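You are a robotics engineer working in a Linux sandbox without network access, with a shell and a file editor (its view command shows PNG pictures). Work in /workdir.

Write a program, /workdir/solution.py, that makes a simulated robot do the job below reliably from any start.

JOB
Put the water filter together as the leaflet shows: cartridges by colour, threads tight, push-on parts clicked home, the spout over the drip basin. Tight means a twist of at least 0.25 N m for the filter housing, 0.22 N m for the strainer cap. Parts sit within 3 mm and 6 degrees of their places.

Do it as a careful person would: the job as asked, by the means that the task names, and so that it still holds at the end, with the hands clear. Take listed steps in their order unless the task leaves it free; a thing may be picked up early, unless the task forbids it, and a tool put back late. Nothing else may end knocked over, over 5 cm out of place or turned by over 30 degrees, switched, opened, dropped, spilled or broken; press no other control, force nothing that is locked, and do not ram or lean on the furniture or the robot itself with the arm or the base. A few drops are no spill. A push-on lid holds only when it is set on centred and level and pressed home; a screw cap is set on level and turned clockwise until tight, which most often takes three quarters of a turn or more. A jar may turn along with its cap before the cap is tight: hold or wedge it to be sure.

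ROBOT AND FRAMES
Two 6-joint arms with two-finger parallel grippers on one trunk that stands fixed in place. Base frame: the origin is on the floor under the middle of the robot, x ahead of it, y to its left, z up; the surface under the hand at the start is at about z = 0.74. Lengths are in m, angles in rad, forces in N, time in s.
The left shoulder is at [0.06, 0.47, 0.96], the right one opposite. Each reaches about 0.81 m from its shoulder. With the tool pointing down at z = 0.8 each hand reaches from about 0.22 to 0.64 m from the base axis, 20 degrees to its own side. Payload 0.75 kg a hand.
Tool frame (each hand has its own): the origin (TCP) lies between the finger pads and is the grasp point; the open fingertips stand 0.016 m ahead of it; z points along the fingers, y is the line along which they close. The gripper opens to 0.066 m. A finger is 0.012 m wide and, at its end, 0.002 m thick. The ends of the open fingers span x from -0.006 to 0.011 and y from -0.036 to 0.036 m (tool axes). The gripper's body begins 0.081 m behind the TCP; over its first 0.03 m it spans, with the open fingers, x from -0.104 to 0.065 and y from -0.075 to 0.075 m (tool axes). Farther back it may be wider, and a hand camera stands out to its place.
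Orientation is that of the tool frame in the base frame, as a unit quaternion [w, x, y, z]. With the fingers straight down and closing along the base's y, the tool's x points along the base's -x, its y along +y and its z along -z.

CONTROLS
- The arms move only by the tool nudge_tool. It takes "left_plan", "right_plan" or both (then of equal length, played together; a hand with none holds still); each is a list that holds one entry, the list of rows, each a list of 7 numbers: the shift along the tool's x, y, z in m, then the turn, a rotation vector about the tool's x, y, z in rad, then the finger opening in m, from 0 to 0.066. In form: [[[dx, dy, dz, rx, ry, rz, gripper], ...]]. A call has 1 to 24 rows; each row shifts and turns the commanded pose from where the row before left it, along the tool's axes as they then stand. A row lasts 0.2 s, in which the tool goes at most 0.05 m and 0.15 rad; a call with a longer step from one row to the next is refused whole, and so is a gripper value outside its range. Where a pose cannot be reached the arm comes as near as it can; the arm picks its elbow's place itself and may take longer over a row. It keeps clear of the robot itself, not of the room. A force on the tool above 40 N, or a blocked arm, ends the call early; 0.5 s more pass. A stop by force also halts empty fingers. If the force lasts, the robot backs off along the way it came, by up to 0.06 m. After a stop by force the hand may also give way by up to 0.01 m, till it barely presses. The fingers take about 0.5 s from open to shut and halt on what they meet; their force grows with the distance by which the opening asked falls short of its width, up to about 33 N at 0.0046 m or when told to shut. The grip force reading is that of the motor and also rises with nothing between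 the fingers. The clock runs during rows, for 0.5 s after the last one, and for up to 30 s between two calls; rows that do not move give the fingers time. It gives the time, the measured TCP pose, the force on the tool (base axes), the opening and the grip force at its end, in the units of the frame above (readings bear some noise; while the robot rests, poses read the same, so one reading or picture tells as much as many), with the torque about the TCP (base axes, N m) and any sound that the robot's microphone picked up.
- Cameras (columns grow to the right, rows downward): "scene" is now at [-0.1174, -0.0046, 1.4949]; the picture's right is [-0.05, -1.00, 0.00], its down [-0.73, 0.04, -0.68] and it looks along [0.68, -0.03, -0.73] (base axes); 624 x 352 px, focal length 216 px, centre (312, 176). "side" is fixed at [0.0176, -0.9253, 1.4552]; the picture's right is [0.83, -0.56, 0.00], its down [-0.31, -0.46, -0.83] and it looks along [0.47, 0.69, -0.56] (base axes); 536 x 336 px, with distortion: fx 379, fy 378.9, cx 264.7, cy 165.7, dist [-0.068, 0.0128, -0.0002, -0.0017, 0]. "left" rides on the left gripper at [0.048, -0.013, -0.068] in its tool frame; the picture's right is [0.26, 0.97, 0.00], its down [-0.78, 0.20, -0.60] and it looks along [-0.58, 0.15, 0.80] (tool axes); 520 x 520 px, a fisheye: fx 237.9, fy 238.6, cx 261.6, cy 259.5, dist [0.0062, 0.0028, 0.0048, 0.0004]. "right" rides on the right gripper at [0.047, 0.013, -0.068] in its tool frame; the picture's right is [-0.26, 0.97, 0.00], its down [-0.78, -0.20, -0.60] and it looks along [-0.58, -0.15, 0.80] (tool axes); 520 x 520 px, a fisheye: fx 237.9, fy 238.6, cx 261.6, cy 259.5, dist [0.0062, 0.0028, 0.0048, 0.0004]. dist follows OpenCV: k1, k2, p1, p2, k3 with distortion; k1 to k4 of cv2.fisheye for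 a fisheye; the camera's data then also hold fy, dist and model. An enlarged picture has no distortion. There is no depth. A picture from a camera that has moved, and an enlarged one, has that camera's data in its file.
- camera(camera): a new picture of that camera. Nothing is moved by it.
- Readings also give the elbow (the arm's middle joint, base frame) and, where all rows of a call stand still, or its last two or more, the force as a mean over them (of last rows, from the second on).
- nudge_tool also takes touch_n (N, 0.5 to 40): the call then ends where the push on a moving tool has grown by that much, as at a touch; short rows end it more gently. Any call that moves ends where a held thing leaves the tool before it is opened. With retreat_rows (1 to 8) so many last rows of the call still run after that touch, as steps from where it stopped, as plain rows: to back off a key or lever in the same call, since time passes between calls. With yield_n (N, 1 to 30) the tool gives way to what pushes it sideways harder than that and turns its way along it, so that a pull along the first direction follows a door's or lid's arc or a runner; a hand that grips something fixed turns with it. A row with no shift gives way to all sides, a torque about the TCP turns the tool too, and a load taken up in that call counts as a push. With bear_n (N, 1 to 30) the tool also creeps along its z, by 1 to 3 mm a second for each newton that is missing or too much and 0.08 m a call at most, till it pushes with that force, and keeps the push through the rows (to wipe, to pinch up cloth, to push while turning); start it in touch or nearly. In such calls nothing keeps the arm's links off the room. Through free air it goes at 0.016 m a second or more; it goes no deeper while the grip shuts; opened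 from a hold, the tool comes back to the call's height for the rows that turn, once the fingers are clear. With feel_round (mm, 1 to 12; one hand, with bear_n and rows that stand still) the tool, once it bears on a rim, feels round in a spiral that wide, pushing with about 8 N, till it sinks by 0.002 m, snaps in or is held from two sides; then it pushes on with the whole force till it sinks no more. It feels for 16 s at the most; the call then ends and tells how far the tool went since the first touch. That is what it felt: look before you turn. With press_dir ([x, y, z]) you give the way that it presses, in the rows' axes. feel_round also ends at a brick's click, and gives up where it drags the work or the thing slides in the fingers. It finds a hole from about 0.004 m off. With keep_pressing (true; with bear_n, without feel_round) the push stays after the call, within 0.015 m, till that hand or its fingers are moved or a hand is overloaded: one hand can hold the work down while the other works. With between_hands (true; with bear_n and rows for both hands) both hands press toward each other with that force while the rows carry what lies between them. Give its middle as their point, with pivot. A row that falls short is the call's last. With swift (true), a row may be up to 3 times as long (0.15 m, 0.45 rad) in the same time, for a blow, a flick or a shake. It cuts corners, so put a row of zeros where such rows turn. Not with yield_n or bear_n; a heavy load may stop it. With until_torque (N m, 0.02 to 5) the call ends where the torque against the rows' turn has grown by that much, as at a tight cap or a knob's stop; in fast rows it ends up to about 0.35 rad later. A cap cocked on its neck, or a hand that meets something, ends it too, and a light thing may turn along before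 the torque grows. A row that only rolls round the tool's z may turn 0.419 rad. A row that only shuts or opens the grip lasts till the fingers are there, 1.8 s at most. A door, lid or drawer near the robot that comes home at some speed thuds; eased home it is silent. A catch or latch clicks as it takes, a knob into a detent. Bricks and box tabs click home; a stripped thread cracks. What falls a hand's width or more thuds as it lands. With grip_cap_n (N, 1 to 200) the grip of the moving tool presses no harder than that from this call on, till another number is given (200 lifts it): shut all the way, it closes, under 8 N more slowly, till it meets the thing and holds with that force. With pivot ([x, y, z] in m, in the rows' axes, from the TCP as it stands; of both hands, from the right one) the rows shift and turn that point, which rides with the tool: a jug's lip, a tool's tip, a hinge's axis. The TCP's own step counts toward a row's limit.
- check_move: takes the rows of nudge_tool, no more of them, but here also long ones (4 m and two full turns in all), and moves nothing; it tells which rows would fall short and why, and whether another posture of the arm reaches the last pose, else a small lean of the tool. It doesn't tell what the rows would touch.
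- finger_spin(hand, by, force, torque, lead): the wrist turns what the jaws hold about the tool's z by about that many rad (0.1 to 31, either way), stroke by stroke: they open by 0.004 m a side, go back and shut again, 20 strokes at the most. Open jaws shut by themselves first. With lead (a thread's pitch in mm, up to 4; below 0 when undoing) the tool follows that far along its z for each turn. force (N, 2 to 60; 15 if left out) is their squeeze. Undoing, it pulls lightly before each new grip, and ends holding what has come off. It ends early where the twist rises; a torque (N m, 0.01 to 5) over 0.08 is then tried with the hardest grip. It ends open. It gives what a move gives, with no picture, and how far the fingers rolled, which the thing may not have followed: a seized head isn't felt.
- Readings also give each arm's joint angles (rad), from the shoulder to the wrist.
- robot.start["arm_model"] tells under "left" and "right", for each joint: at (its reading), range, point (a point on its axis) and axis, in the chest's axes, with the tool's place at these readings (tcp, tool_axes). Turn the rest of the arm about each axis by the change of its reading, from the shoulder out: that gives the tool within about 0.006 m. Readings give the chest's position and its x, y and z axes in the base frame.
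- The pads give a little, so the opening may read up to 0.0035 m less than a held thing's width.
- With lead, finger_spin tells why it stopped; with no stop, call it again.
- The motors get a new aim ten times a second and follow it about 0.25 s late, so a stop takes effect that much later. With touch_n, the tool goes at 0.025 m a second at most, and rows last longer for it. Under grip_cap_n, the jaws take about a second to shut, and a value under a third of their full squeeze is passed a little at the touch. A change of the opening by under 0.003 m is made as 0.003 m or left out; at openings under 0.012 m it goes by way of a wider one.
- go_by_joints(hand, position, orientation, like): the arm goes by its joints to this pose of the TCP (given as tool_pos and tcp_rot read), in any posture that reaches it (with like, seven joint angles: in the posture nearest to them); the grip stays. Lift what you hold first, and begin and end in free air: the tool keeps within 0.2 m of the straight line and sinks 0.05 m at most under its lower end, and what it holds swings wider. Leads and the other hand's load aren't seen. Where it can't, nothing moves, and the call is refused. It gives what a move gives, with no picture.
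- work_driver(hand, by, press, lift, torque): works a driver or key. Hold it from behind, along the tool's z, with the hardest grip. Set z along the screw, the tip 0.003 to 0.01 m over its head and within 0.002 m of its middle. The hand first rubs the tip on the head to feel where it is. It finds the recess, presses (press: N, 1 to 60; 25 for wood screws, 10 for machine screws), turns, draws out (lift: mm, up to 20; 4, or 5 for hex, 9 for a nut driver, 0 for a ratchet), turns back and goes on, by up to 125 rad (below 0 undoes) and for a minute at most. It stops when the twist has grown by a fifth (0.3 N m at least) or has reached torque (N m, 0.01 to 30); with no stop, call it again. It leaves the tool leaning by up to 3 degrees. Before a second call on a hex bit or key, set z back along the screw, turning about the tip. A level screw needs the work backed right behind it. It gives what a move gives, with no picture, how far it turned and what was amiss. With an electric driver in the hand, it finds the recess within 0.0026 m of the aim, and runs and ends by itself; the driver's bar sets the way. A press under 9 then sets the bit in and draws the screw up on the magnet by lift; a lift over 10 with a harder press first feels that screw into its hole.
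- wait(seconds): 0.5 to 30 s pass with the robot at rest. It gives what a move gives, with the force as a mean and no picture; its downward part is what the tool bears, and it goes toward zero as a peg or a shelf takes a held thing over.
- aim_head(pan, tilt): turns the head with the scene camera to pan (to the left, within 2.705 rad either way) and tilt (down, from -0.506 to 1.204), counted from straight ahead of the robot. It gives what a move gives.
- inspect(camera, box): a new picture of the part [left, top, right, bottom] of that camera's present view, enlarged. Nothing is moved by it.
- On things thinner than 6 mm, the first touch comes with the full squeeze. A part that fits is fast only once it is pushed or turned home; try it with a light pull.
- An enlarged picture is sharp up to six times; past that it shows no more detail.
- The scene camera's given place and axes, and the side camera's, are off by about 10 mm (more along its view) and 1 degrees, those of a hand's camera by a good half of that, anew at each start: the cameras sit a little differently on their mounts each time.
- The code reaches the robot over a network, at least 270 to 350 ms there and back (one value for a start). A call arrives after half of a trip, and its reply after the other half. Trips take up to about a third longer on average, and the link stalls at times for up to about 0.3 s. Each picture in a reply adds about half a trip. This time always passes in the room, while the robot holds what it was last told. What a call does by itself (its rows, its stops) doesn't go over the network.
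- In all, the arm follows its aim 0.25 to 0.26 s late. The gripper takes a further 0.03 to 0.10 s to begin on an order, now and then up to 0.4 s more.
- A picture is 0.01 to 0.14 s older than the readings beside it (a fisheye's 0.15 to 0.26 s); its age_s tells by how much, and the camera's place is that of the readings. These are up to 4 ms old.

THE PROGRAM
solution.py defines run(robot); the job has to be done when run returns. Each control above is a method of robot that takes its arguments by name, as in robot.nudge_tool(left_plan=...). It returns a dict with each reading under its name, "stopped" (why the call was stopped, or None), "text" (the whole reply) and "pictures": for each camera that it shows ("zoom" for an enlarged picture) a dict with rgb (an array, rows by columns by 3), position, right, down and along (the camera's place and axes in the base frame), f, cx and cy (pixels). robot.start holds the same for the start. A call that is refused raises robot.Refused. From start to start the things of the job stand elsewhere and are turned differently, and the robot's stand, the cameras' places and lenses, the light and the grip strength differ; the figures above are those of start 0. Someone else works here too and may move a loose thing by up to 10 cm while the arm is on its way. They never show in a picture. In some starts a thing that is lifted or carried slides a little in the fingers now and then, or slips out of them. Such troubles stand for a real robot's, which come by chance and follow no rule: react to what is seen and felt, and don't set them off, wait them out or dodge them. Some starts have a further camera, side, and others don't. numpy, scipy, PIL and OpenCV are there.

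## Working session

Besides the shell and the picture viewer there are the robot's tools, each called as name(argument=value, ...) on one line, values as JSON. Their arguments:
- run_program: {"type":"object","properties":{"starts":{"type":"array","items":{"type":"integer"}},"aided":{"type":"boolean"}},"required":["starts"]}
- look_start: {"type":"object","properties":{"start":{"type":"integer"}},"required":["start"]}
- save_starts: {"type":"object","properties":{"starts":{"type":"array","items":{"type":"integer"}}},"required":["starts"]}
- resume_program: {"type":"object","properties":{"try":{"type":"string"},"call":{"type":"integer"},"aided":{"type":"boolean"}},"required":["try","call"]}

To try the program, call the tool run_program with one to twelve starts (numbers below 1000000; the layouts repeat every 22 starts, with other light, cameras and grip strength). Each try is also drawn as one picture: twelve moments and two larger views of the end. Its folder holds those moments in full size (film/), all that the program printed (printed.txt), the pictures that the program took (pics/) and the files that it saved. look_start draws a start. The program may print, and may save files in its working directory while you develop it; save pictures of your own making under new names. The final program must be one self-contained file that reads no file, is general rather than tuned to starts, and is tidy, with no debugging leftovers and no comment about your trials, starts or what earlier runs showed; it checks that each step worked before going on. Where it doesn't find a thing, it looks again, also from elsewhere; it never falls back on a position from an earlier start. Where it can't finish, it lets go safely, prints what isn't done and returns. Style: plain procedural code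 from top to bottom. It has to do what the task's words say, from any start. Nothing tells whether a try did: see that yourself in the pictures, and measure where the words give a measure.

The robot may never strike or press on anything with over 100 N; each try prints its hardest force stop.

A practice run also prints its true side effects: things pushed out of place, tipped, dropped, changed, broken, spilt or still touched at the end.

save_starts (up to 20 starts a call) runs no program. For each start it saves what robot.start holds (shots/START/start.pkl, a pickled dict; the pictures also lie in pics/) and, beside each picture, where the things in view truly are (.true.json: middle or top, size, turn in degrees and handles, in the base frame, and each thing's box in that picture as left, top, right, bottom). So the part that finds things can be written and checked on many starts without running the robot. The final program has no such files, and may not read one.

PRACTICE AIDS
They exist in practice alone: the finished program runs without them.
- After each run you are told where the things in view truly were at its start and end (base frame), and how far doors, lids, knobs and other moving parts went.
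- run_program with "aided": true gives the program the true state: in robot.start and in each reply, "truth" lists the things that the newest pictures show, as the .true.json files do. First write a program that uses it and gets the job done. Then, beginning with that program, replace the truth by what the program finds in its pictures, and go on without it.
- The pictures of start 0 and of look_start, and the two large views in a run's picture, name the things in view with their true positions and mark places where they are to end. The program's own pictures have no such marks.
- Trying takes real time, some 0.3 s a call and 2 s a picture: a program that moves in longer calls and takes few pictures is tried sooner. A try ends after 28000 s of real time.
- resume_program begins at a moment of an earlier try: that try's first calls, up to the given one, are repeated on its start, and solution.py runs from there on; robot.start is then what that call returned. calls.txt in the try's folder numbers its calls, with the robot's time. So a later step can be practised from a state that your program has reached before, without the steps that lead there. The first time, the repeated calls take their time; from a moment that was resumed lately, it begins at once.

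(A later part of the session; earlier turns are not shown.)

View /workdir/view/a.png

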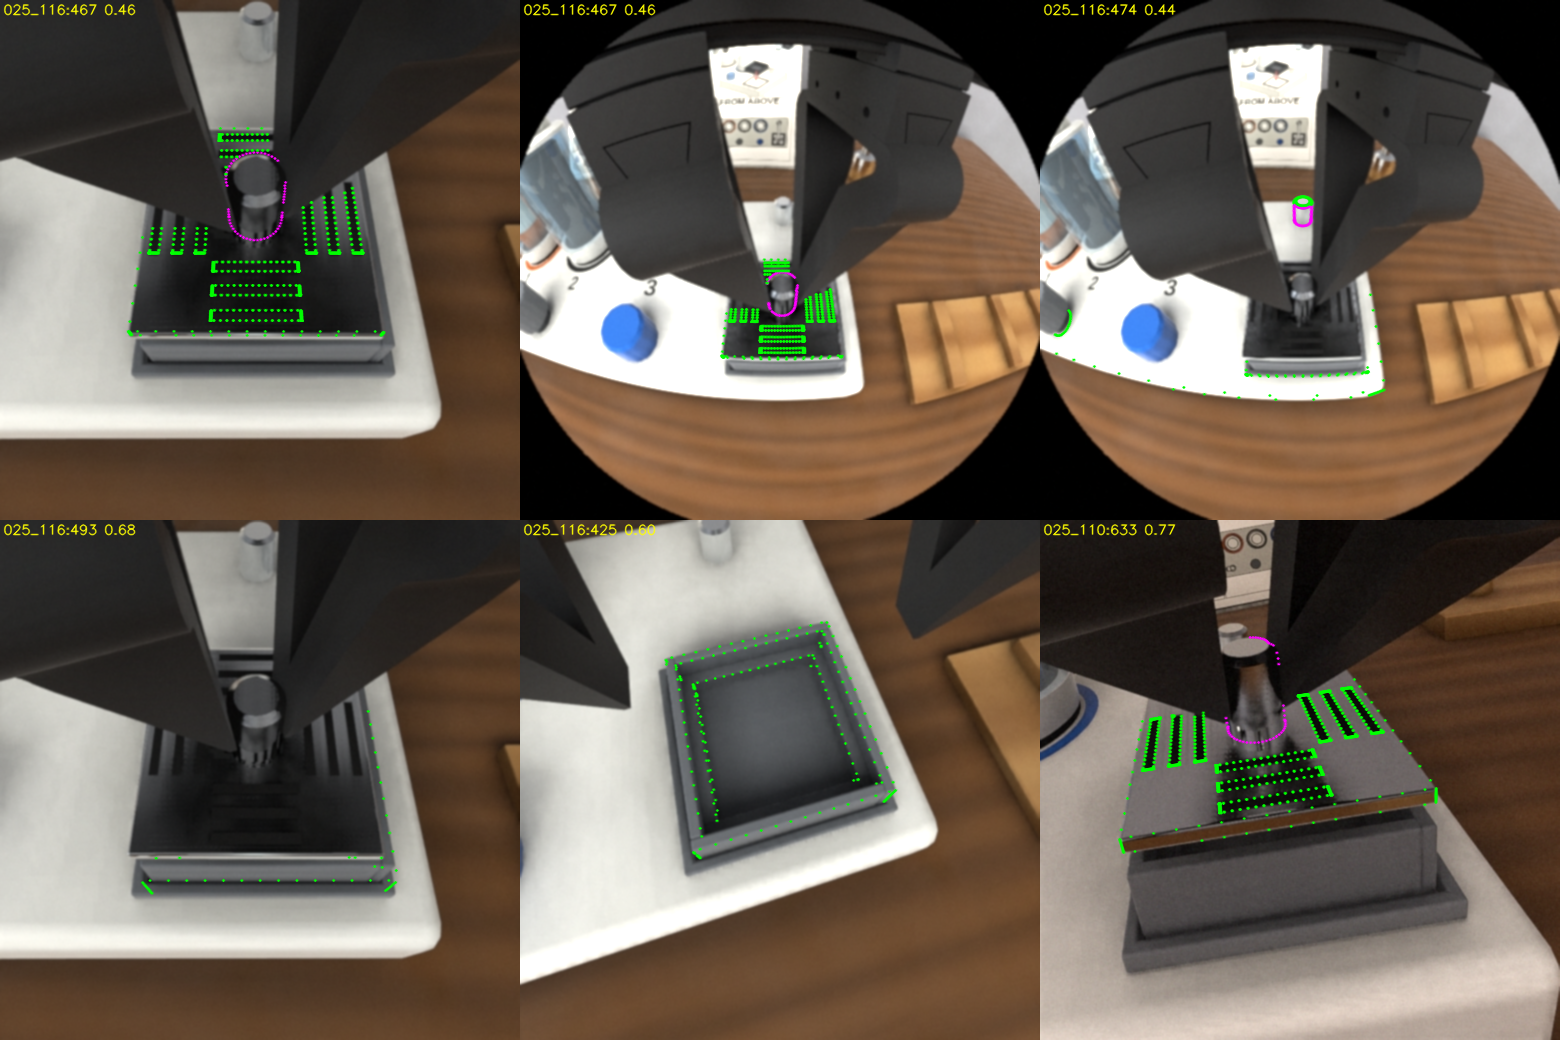

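```bash
cd /workdir; ls; wc -l src/*
```

```text
exp
pics
runs
shots
solution.py
src
start0
tools
view
   104 src/a_geometry.py
   109 src/b_solids.py
   160 src/c_things.py
   144 src/d_pictures.py
   324 src/e_arm.py
   154 src/f_find.py
   262 src/g_plan.py
   239 src/h_survey.py
   232 src/i_handling.py
   110 src/ia_freeing.py
   360 src/j_mounting.py
    66 src/k_run.py
  2264 total
```

```bash
cd /workdir; cat src/j_mounting.py src/k_run.py
```

```text
# ---------------------------------------------------------------- putting a held part on its seat

# The joints stick and have play, so a part comes to its seat from one side only, in two long steps, and with the elbow at rest.
RUN_UP, ELBOW_SLACK = np.array([0.001, 0.003]), (-0.009, 0.002)
HOVER = 0.014
TRIAL_OFFSETS = 0.0008 * np.array([(0, 0), (1, 0), (-1, 0), (0, 0), (0, 1), (0, -1), (2, 0), (-2, 0), (1, 1), (-1, -1), (1, -1), (-1, 1),
                                   (0, 0), (3, 0), (-3, 0), (0, 2), (0, -2), (2, 1), (-2, -1), (2, -1), (-2, 1)])
PRESS_FORCES = (20, 28, 33, 33)


def level_axes(hand, T):
    """The level directions at T in towards a hand's shoulder and across."""
    inward = unit((shoulder(hand) - T[:3, 3]) * [1, 1, 0])
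    return np.array([inward, np.cross(UP, inward)])


def foot_of(kind):
    return surface_points(kind)[:, 2].min() * UP


def still_to_go(hand, T):
    """How far the foot of the held part is from its place at T: inwards, across and down."""
    foot = foot_of(ARMS[hand]["holds"]["kind"])
    return np.vstack([level_axes(hand, T), -UP]) @ (apply(T, foot) - apply(held_pose(hand), foot))


def see_seat(hand, views, seat):
    """Where the hand sees a seat, given in the base's frame. The grid's goes by the basin, which has play in its frame."""
    base = see_base(hand, views)
    if ARMS[hand]["holds"]["kind"] != "grid":
        return base @ seat
    basin = next(part for part in ROOM["parts"] if part["kind"] == "basin")
    views = as_if_exact(views, base)
    others = hidden_by(hand, views[0], basin) + moved(views[0]["tool"] @ ARMS[hand]["grip"], SHAPES["grid"])
    T, share = fit_part(views, "basin", basin["T"], others, [0.001, 0.001, 0.0003, 0.002, 0.002, 0.02], 12)
    if share > 0.4:
        basin["T"] = pose([*T[:2, 3], basin["T"][2, 3]], levelled(T)[:3, :3])
    yaw = wrap(heading(basin["T"][:3, 0]) - heading((ROOM["base"] @ seat)[:3, 0]), np.pi / 2)
    return base @ pose(seat[:3, 3] + (inv(ROOM["base"]) @ basin["T"] - basin["seat"])[:3, 3] * [1, 1, 0], rot_z(yaw) @ seat[:3, :3])


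def sinking(hand):
    """How the held part's foot, and how the commanded pose, shift with the aims of the three big joints while the elbow sticks."""
    arm = ARMS[hand]
    T, points, _ = chain(hand, arm["angles"])
    foot = apply(T, apply(arm["grip"], foot_of(arm["holds"]["kind"])))
    at_wrist, at_foot = [jacobian(hand, arm["angles"], point)[:3, :3] for point in (points[3], foot)]
    return at_wrist - at_foot * [0, 0, 1], at_wrist


def line_up(robot, hand, seat, seen, height, run_up):
    """Holds the part this high over its seat, with or without the run-up to it, going by pictures that show both.

    Returns the seat as the hand sees it, or None if the part is gone or has slid so that it can't be put on.
    """
    arm = ARMS[hand]
    part, axes = arm["holds"], level_axes(hand, seen)
    rise = 0.005 if part["kind"] == "ring" else 0.014
    for _ in range(4):
        shifts = sinking(hand)[1][:, 1:]
        by_shoulder, by_elbow = np.clip(axes[0] @ shifts / -shifts[2], -1, 1)
        short_by = run_up * (RUN_UP + [by_shoulder * (height - part["sink"]), 0])
        ready = shifted(seen, height * UP - short_by @ axes) @ inv(arm["grip"])
        above = shifted(ready, rise * UP - run_up * np.array([rise * (by_shoulder + by_elbow) / 2, RUN_UP[1]]) @ axes)
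        if height_over(hand, seen) < height - 0.004:
            slide(robot, hand, shifted(tool(hand), (above - tool(hand))[2, 3] * UP), stride=0.005)
        if not (still_held(robot, hand) and slide(robot, hand, above, ready, stride=0.004) and still_held(robot, hand)):
            return None
        views = [look(robot, hand), look_at(robot, hand, part["kind"], held_pose(hand))]
        see_grip(hand, views)
        seen = see_seat(hand, views, seat)
        if np.isinf(tool_costs(hand, seen[None] @ inv(arm["grip"]), arm["width"], surroundings(), height, True)[0]):
            return None
        to_go, askew = still_to_go(hand, seen) - [*short_by, height], difference(seen, held_pose(hand))[3:] / DEG
        square = np.hypot(*askew[:2]) < 1.5 and (abs(askew[2]) < 0.7 or len(spins(part["kind"])) != 4)
        if square and (abs(to_go) < ([0.0016, 0.003, 0.005] if run_up else [0.003, 0.003, 0.006])).all():
            break
    return seen


def lower(robot, hand, T):
    """Lowers the held part past the rim of its seat at T and, unless it is stopped there, right down. Returns how high it stays."""
    rim, axes, slack = ARMS[hand]["holds"]["sink"], np.vstack([level_axes(hand, T), -UP]), 0
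    for last in (False, True):
        moves, commands = sinking(hand)
        moves, to_go = axes @ moves, still_to_go(hand, T) - [0, 0, rim]
        step = np.linalg.solve(moves, to_go)
        step[0] *= not last or step[0] * ARMS[hand]["way"][0] > 0.001
        step[2] = np.clip(step[2] * (1 + 0.5 * last) + slack, *ELBOW_SLACK) - slack
        step[1] += ((to_go[2] + 0.006 if last else to_go[2] / 2) - moves[2] @ step) / moves[2, 1]
        slack += step[2]
        glide(robot, hand, commands @ step)
        if not still_held(robot, hand):
            return np.inf
    if 0.001 < still_to_go(hand, T)[2] < rim - 0.0025:
        glide(robot, hand, -(still_to_go(hand, T)[2] + 0.004) * UP)
    if not still_held(robot, hand):
        return np.inf
    to_go = still_to_go(hand, T)
    return to_go[2] if np.hypot(*to_go[:2]) < 0.006 else rim


def put_on(robot, hand, seen):
    """Brings the held part down on its seat; where it meets the rim it is raised and tried again. False if it has to be regripped."""
    arm = ARMS[hand]
    part, seat = arm["holds"], inv(ROOM["base"]) @ seen
    hover = part["sink"] + HOVER * (0.6 if part["kind"] == "ring" else 1)
    if part["kind"] in HEADROOM:
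        seen = line_up(robot, hand, seat, seen, headroom(part), False)
        if seen is None or not slide(robot, hand, shifted(seen, (hover + 0.008) * UP) @ inv(arm["grip"]), stride=0.006):
            return False
    axes, falls_short = level_axes(hand, seen) @ ROOM["base"][:3, :3], np.zeros(2)
    for offset in TRIAL_OFFSETS:
        seen = line_up(robot, hand, shifted(seat, (offset + falls_short) @ axes), seen, hover, True)
        if seen is None:
            return False
        height = lower(robot, hand, seen)
        if 0.003 < height < part["sink"] - 0.006 and part["kind"] != "ring":
            push(robot, hand, apply(arm["grip"], np.zeros(3)), 12)
            height = min(height_over(hand, seen), 0.002)
        if not still_held(robot, hand):
            return False
        if height < (0.009 if part["kind"] == "ring" else 0.003):
            let_go(robot, hand)
            return True
        falls_short += 0.3 * (np.clip(still_to_go(hand, seen)[:2], -0.0025, 0.0025) - falls_short)
    return False


def clicked(part):
    return part["kind"] in CLICKED and HEARD["clicks"] > part["clicks"]


def seated(robot, hand, part):
    """Looks whether a part that was let go rests on its seat, however it is turned about its axis, and notes where it is."""
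    kind, released = part["kind"], inv(ROOM["base"]) @ part["T"]
    part.update(T=ROOM["base"] @ pose(part["seat"][:3, 3], levelled(released)[:3, :3]), on=True)
    views = [look(robot, hand), look_at(robot, hand, kind, part["T"])]
    views = as_if_exact(views, see_base(hand, views))
    others, released = hidden_by(hand, views[0], part), ROOM["base"] @ released
    lean = 0.03 if part["sink"] > 0.01 and kind != "ring" else 0.003
    home, share = fit_part(views, kind, part["T"], others, [0.0007, 0.0007, 0.001, lean, lean, 0.1], 12)
    loose, other = max([fit_part(views, kind, T, others, [0.004, 0.004, 0.004, 0.12, 0.12, 0.1], 32) for T in (part["T"], released)],
                       key=lambda result: result[1])
    off = apply(loose, foot_of(kind)) - apply(part["T"], foot_of(kind))
    astray = np.hypot(*off[:2]) > 0.003 or off[2] > np.clip(0.4 * part["sink"], 0.0018, 0.003) or np.arccos(loose[2, 2]) > 3 * DEG + 2 * lean
    shown = share > 0.33 and colour_match(classify(balanced(views[0])), moved(home, SHAPES[kind]), others)[1] > 0.08
    if clicked(part) or shown and not (astray and other > 1.15 * share + 0.02):
        part.update(T=home, level=True)
        return True
    part.update(T=loose if other > 0.4 else None, last=loose, level=False, on=False)
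    return False


# ---------------------------------------------------------------- turning and pressing parts home

STROKE_STEP, SWIVEL_SQUEEZE = 8 * DEG, 12


def widest_swing(part, angle):
    """The hand, the grip's width and the tool's poses in the base's frame for the longest swing, of up to angle, about a part's axis."""
    tools, widths, uses = grips(part["kind"])
    solids, best = surroundings(part), (0, None)
    round_part = len(spins(part["kind"])) > 4
    steps = int(abs(angle) / STROKE_STEP - 0.01) + 1
    turns = np.arange(steps + 1 + 45 * round_part) * angle / steps
    for hand, width in itertools.product(SIDE, np.unique(widths[uses == TURNING])):
        swings = levelled(part["T"]) @ pose(R=rot_z(turns)) @ tools[(uses == TURNING) & (widths == width)][:, None]
        cost = tool_costs(hand, swings.reshape(-1, 4, 4), WIDE_OPEN if round_part else width, solids, 0.01).reshape(swings.shape[:2])
        fine = (np.maximum(cost[:, 1:], cost[:, :-1]) < 8) & (abs(np.diff(angles_for(hand, swings), axis=1)).max(2) < 0.45)
        for first in range(len(turns) - steps):
            lengths = np.cumprod(fine[:, first:first + steps], 1).sum(1)
            for k in np.flatnonzero(lengths):
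                worth = lengths[k] / (1 + 0.1 * cost[k, first:first + lengths[k] + 1].mean())
                if worth > best[0]:
                    best = (worth, (hand, width, inv(ROOM["base"]) @ swings[k, first:first + lengths[k] + 1]))
    return best[1]


def reach_for(robot, hand, at):
    """Goes to where a tool pose, given in the base's frame, is backed off. Returns the base as the hand sees it there."""
    ARMS[hand]["opening"] = WIDE_OPEN
    travel(robot, hand, angles_for(hand, ROOM["base"] @ at @ pose([0, 0, -BACK_OFF])))
    return see_base(hand, [look(robot, hand)])


def stroke(robot, hand, axis, steps, twist_wanted):
    """Turns the gripped part clockwise about an upright axis, till the twist stops it. Returns how far, and whether it did.

    The base is loose and gives way to every stroke, so each one also draws it a little back to where it first stood.
    """
    start = tool(hand)
    drift = np.clip(0.4 * (ROOM["home"] - ROOM["base"])[:3, 3], -0.003, 0.003)
    poses = np.array([shifted(turned_about(axis, rot_z(-k * STROKE_STEP)) @ start, drift * k / steps - 0.002 * UP) for k in range(1, steps + 1)])
    path = angles_for(hand, poses)
    reply = follow(robot, hand, path[np.cumprod(~np.isnan(path).any(1)) > 0], rest=0, free=False, until_torque=twist_wanted)
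    return -difference(tool(hand), start)[5], "torque" in str(reply["stopped"])


def screw_tight(robot, part):
    """Turns a seated part clockwise, stroke by stroke, till it is right down and two strokes in a row end against the twist."""
    pitch, depth, twist_wanted = THREADS[part["kind"]]
    plan = widest_swing(part, -144 * DEG)
    if plan is None:
        return False
    hand, width, swing = plan
    arm, sunk = ARMS[hand], 0.0
    for _ in range(4):
        base, stops = reach_for(robot, hand, swing[0]), 0
        approach(robot, hand, shifted(base @ swing[0], -min(sunk, 0.7 * depth) * UP), WIDE_OPEN)
        for _ in range(int(1.5 * depth / pitch * 2 * np.pi / STROKE_STEP / (len(swing) - 1)) + 2):
            set_opening(robot, hand, 0, grip_cap_n=200)
            if abs(arm["gap"] - width) > 0.008:
                break
            angle, stopped = stroke(robot, hand, (base @ part["seat"])[:3, 3], len(swing) - 1, twist_wanted)
            sunk, stops = min(sunk + angle / (2 * np.pi) * pitch, depth), stops + 1 if stopped else 0
            part["T"], arm["opening"] = shifted(seat_of(part), -sunk * UP), WIDE_OPEN
            ease(robot, hand)
            if stops == 2:
                break
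            base = see_base(hand, [look(robot, hand)])
            reached = int(np.clip(angle / STROKE_STEP, 0, len(swing) - 1))
            follow(robot, hand, angles_for(hand, shifted(base @ swing[reached::-1], -min(sunk, 0.7 * depth) * UP)))
        set_opening(robot, hand, WIDE_OPEN)
        back_off(robot, hand)
        sunk = screwed_down(robot, hand, part)
        if stops == 2 and sunk > 0.6 * depth:
            return True
    return False


def screwed_down(robot, hand, part):
    """How far a threaded part is seen to have sunk from where it was put on."""
    views = [look(robot, hand), look_at(robot, hand, part["kind"], part["T"])]
    views = as_if_exact(views, see_base(hand, views))
    others, spread = hidden_by(hand, views[0], part), [0.0005, 0.0005, 0.002, 0.003, 0.003, 0.01]
    part["T"] = max([fit_part(views, part["kind"], shifted(seat_of(part), -share * THREADS[part["kind"]][1] * UP), others, spread, 16)
                     for share in (0, 0.5, 1)], key=lambda result: result[1])[0]
    return (seat_of(part) - part["T"])[2, 3]


def turn_left(part):
    """How far a seated part still has to turn about its axis."""
    return wrap(heading(seat_of(part)[:3, 0]) - heading(part["T"][:3, 0]))


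def swivel(robot, part):
    """Turns a seated spout or elbow till it points the way that the leaflet shows."""
    for attempt in range(7):
        plan = widest_swing(part, turn_left(part)) if abs(turn_left(part)) > (3 + 0.3 * attempt) * DEG else None
        if plan is None:
            break
        hand, width, swing = plan
        grip = inv(ROOM["base"] @ swing[0]) @ levelled(part["T"])
        swing = reach_for(robot, hand, swing[0]) @ swing
        approach(robot, hand, swing[0], width)
        set_opening(robot, hand, 0, grip_cap_n=SWIVEL_SQUEEZE)
        ARMS[hand].update(holds=part, grip=grip, width=width, slipped=False)
        if still_held(robot, hand):
            follow(robot, hand, angles_for(hand, swing[1:]), rest=2, free=False)
        if not still_held(robot, hand):
            back_off(robot, hand)
            return False
        let_go(robot, hand)
        if not seated(robot, hand, part):
            return False
    return abs(turn_left(part)) < 5 * DEG


def pressing_pose(part):
    """The hand, the tool's pose in the base's frame and its point with which a part is best pressed: on its top or the spout's collar."""
    top = 0.032 if part["kind"] == "spout" else surface_points(part["kind"])[:, 2].max()
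    tools, points = touching(apply(part["T"], top * UP))
    width = 0.01 if part["kind"] == "spout" else -0.012
    solids = surroundings(part) + shape_of(part)[3:] * (part["kind"] == "spout")
    cost = np.array([tool_costs(hand, tools, width, solids, 0.01) + 4 * angles_for(hand, tools)[:, 3] ** 2 for hand in SIDE])
    side, k = np.unravel_index(np.nanargmin(cost), cost.shape)
    return (list(SIDE)[side], inv(ROOM["base"]) @ tools[k], points[k]) if np.isfinite(cost[side, k]) else None


def press_home(robot, part):
    """Presses a seated part, harder each time, till it is heard to click."""
    plan = pressing_pose(part)
    if plan is None or clicked(part):
        return clicked(part)
    hand, at, point = plan
    at = reach_for(robot, hand, at) @ at
    if part["kind"] == "spout":
        approach(robot, hand, shifted(at, 0.003 * UP), 0.01)
        set_opening(robot, hand, 0, grip_cap_n=200)
    else:
        ARMS[hand]["opening"] = 0
        slide(robot, hand, shifted(at, 0.012 * UP))
        trim(robot, hand, shifted(at, 0.005 * UP), point, (0.0015, 0.002, 3 * DEG))
        glide(robot, hand, (at - tool(hand))[2, 3] * UP - 0.003 * UP)
    for force in PRESS_FORCES:
        push(robot, hand, point, force)
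        if clicked(part):
            break
    if part["kind"] == "spout":
        set_opening(robot, hand, opening_for(0.01))
    else:
        slide(robot, hand, shifted(tool(hand), 0.012 * UP), stride=0.006)
    back_off(robot, hand)
    return clicked(part)


# ---------------------------------------------------------------- one part, from the table to its place


def look_over(robot, part):
    """Brings the nearer hand to where its camera has a good view of a part's seat. Returns that hand."""
    middle = seat_of(part)[:3, 3]
    hand = min(SIDE, key=lambda side: np.linalg.norm(shoulder(side) - middle))
    at = pose(middle + surface_points(part["kind"])[:, 2].max() * UP, leaning(heading(middle - shoulder(hand)), 20 * DEG))
    ARMS[hand]["opening"] = WIDE_OPEN
    travel(robot, hand, within_reach(hand, at @ pose([0, 0, -0.08])))
    return hand


def bring(robot, part):
    """Takes a part, regrips it on the table where that is needed, and puts it on its seat. True once it is seen to be there."""
    for _ in range(20):
        if part["T"] is None and not find_again(robot, part):
            return False
        if np.linalg.norm((part["T"] - seat_of(part))[:3, 3]) < 0.012 and upright(part["T"]):
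            if seated(robot, look_over(robot, part), part):
                return True
            if part["T"] is None:
                continue
        plan = plan_grip(part)
        if plan is None:
            if free_up(robot, part):
                continue
            return False
        hand, at, width, place, _ = plan
        if not take(robot, hand, part, at, width):
            continue
        if place is None:
            seat = carry(robot, hand, seatings(part), headroom(part))
            if seat is not None and put_on(robot, hand, seat) and seated(robot, hand, part):
                return True
            if seat is not None and still_held(robot, hand):
                slide(robot, hand, shifted(tool(hand), max(headroom(part) - height_over(hand, seat), 0) * UP), stride=0.008)
        if still_held(robot, hand):
            put_down(robot, hand, place)
    return False


def mount_part(robot, part):
    """Does one step of the leaflet and checks it. Where a part doesn't swivel or click, it is looked at and the step done again."""
    kind = part["kind"]
    for _ in range(5):
        if not bring(robot, part):
            return False
        if kind in THREADS:
            return screw_tight(robot, part)
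        if (len(spins(kind)) > 1 or swivel(robot, part)) and (kind not in CLICKED or press_home(robot, part)):
            return True
    return False
# ---------------------------------------------------------------- the job


def set_task(part, step):
    _, place, height, yaw, sink = step
    part.update(seat=pose([*place, height], rot_z(yaw * DEG)), sink=sink, clicks=HEARD["clicks"])
    return part


def easiest_part(robot, step):
    """Of the loose parts that will do for a step, the one that is the easiest to bring."""
    parts = [set_task(part, step) for part in loose_parts(step[0])]
    seen = [part for part in parts if part["T"] is not None]
    if len(seen) < 2:
        return (seen + parts)[0]
    plans = [plan_grip(part) for part in seen]
    return seen[np.argmin([np.inf if plan is None else plan[4] for plan in plans])]


def get_ready(robot):
    """Parks the arms, finds the base and the parts, and learns how the arms really stand."""
    meet_arms(robot)
    for hand, arm in ARMS.items():
        follow(robot, hand, joint_line(hand, arm["angles"], rest_angles(hand)), rest=0)
        settle_aim(robot, hand, rest_angles(hand))
    if not (find_base(robot) or find_base(robot)):
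        return False
    ROOM["parts"] = [dict(kind=kind, T=None, last=None, on=False, level=True, missed=[])
                     for kind in (*FIXTURES, *[step[0] for step in ORDER])]
    survey(robot)
    for hand in ARMS:
        learnt = learn_arm(robot, hand) or learn_arm(robot, hand)
        park(robot, hand)
        if not learnt:
            return False
    return True


def finish_up(robot):
    """Sets down what a hand still holds and takes both hands clear."""
    for hand, arm in ARMS.items():
        if arm["holds"] is not None:
            put_down(robot, hand)
        park(robot, hand)


def work_through(robot, steps):
    """Does the steps in their order and strikes each off once it is done. Stops at one that can't be done."""
    while steps:
        if steps[0] in (ORDER[3], ORDER[6]):
            clear_the_way(robot, steps)
        if not mount_part(robot, easiest_part(robot, steps[0])):
            return
        steps.pop(0)


def run(robot):
    steps = list(ORDER)
    if get_ready(robot):
        try:
            work_through(robot, steps)
        except robot.Refused as refusal:
            print("The robot refused a call:", refusal)
        finish_up(robot)
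    if steps:
        print("Not done:", ", ".join(step[0] for step in steps))
```

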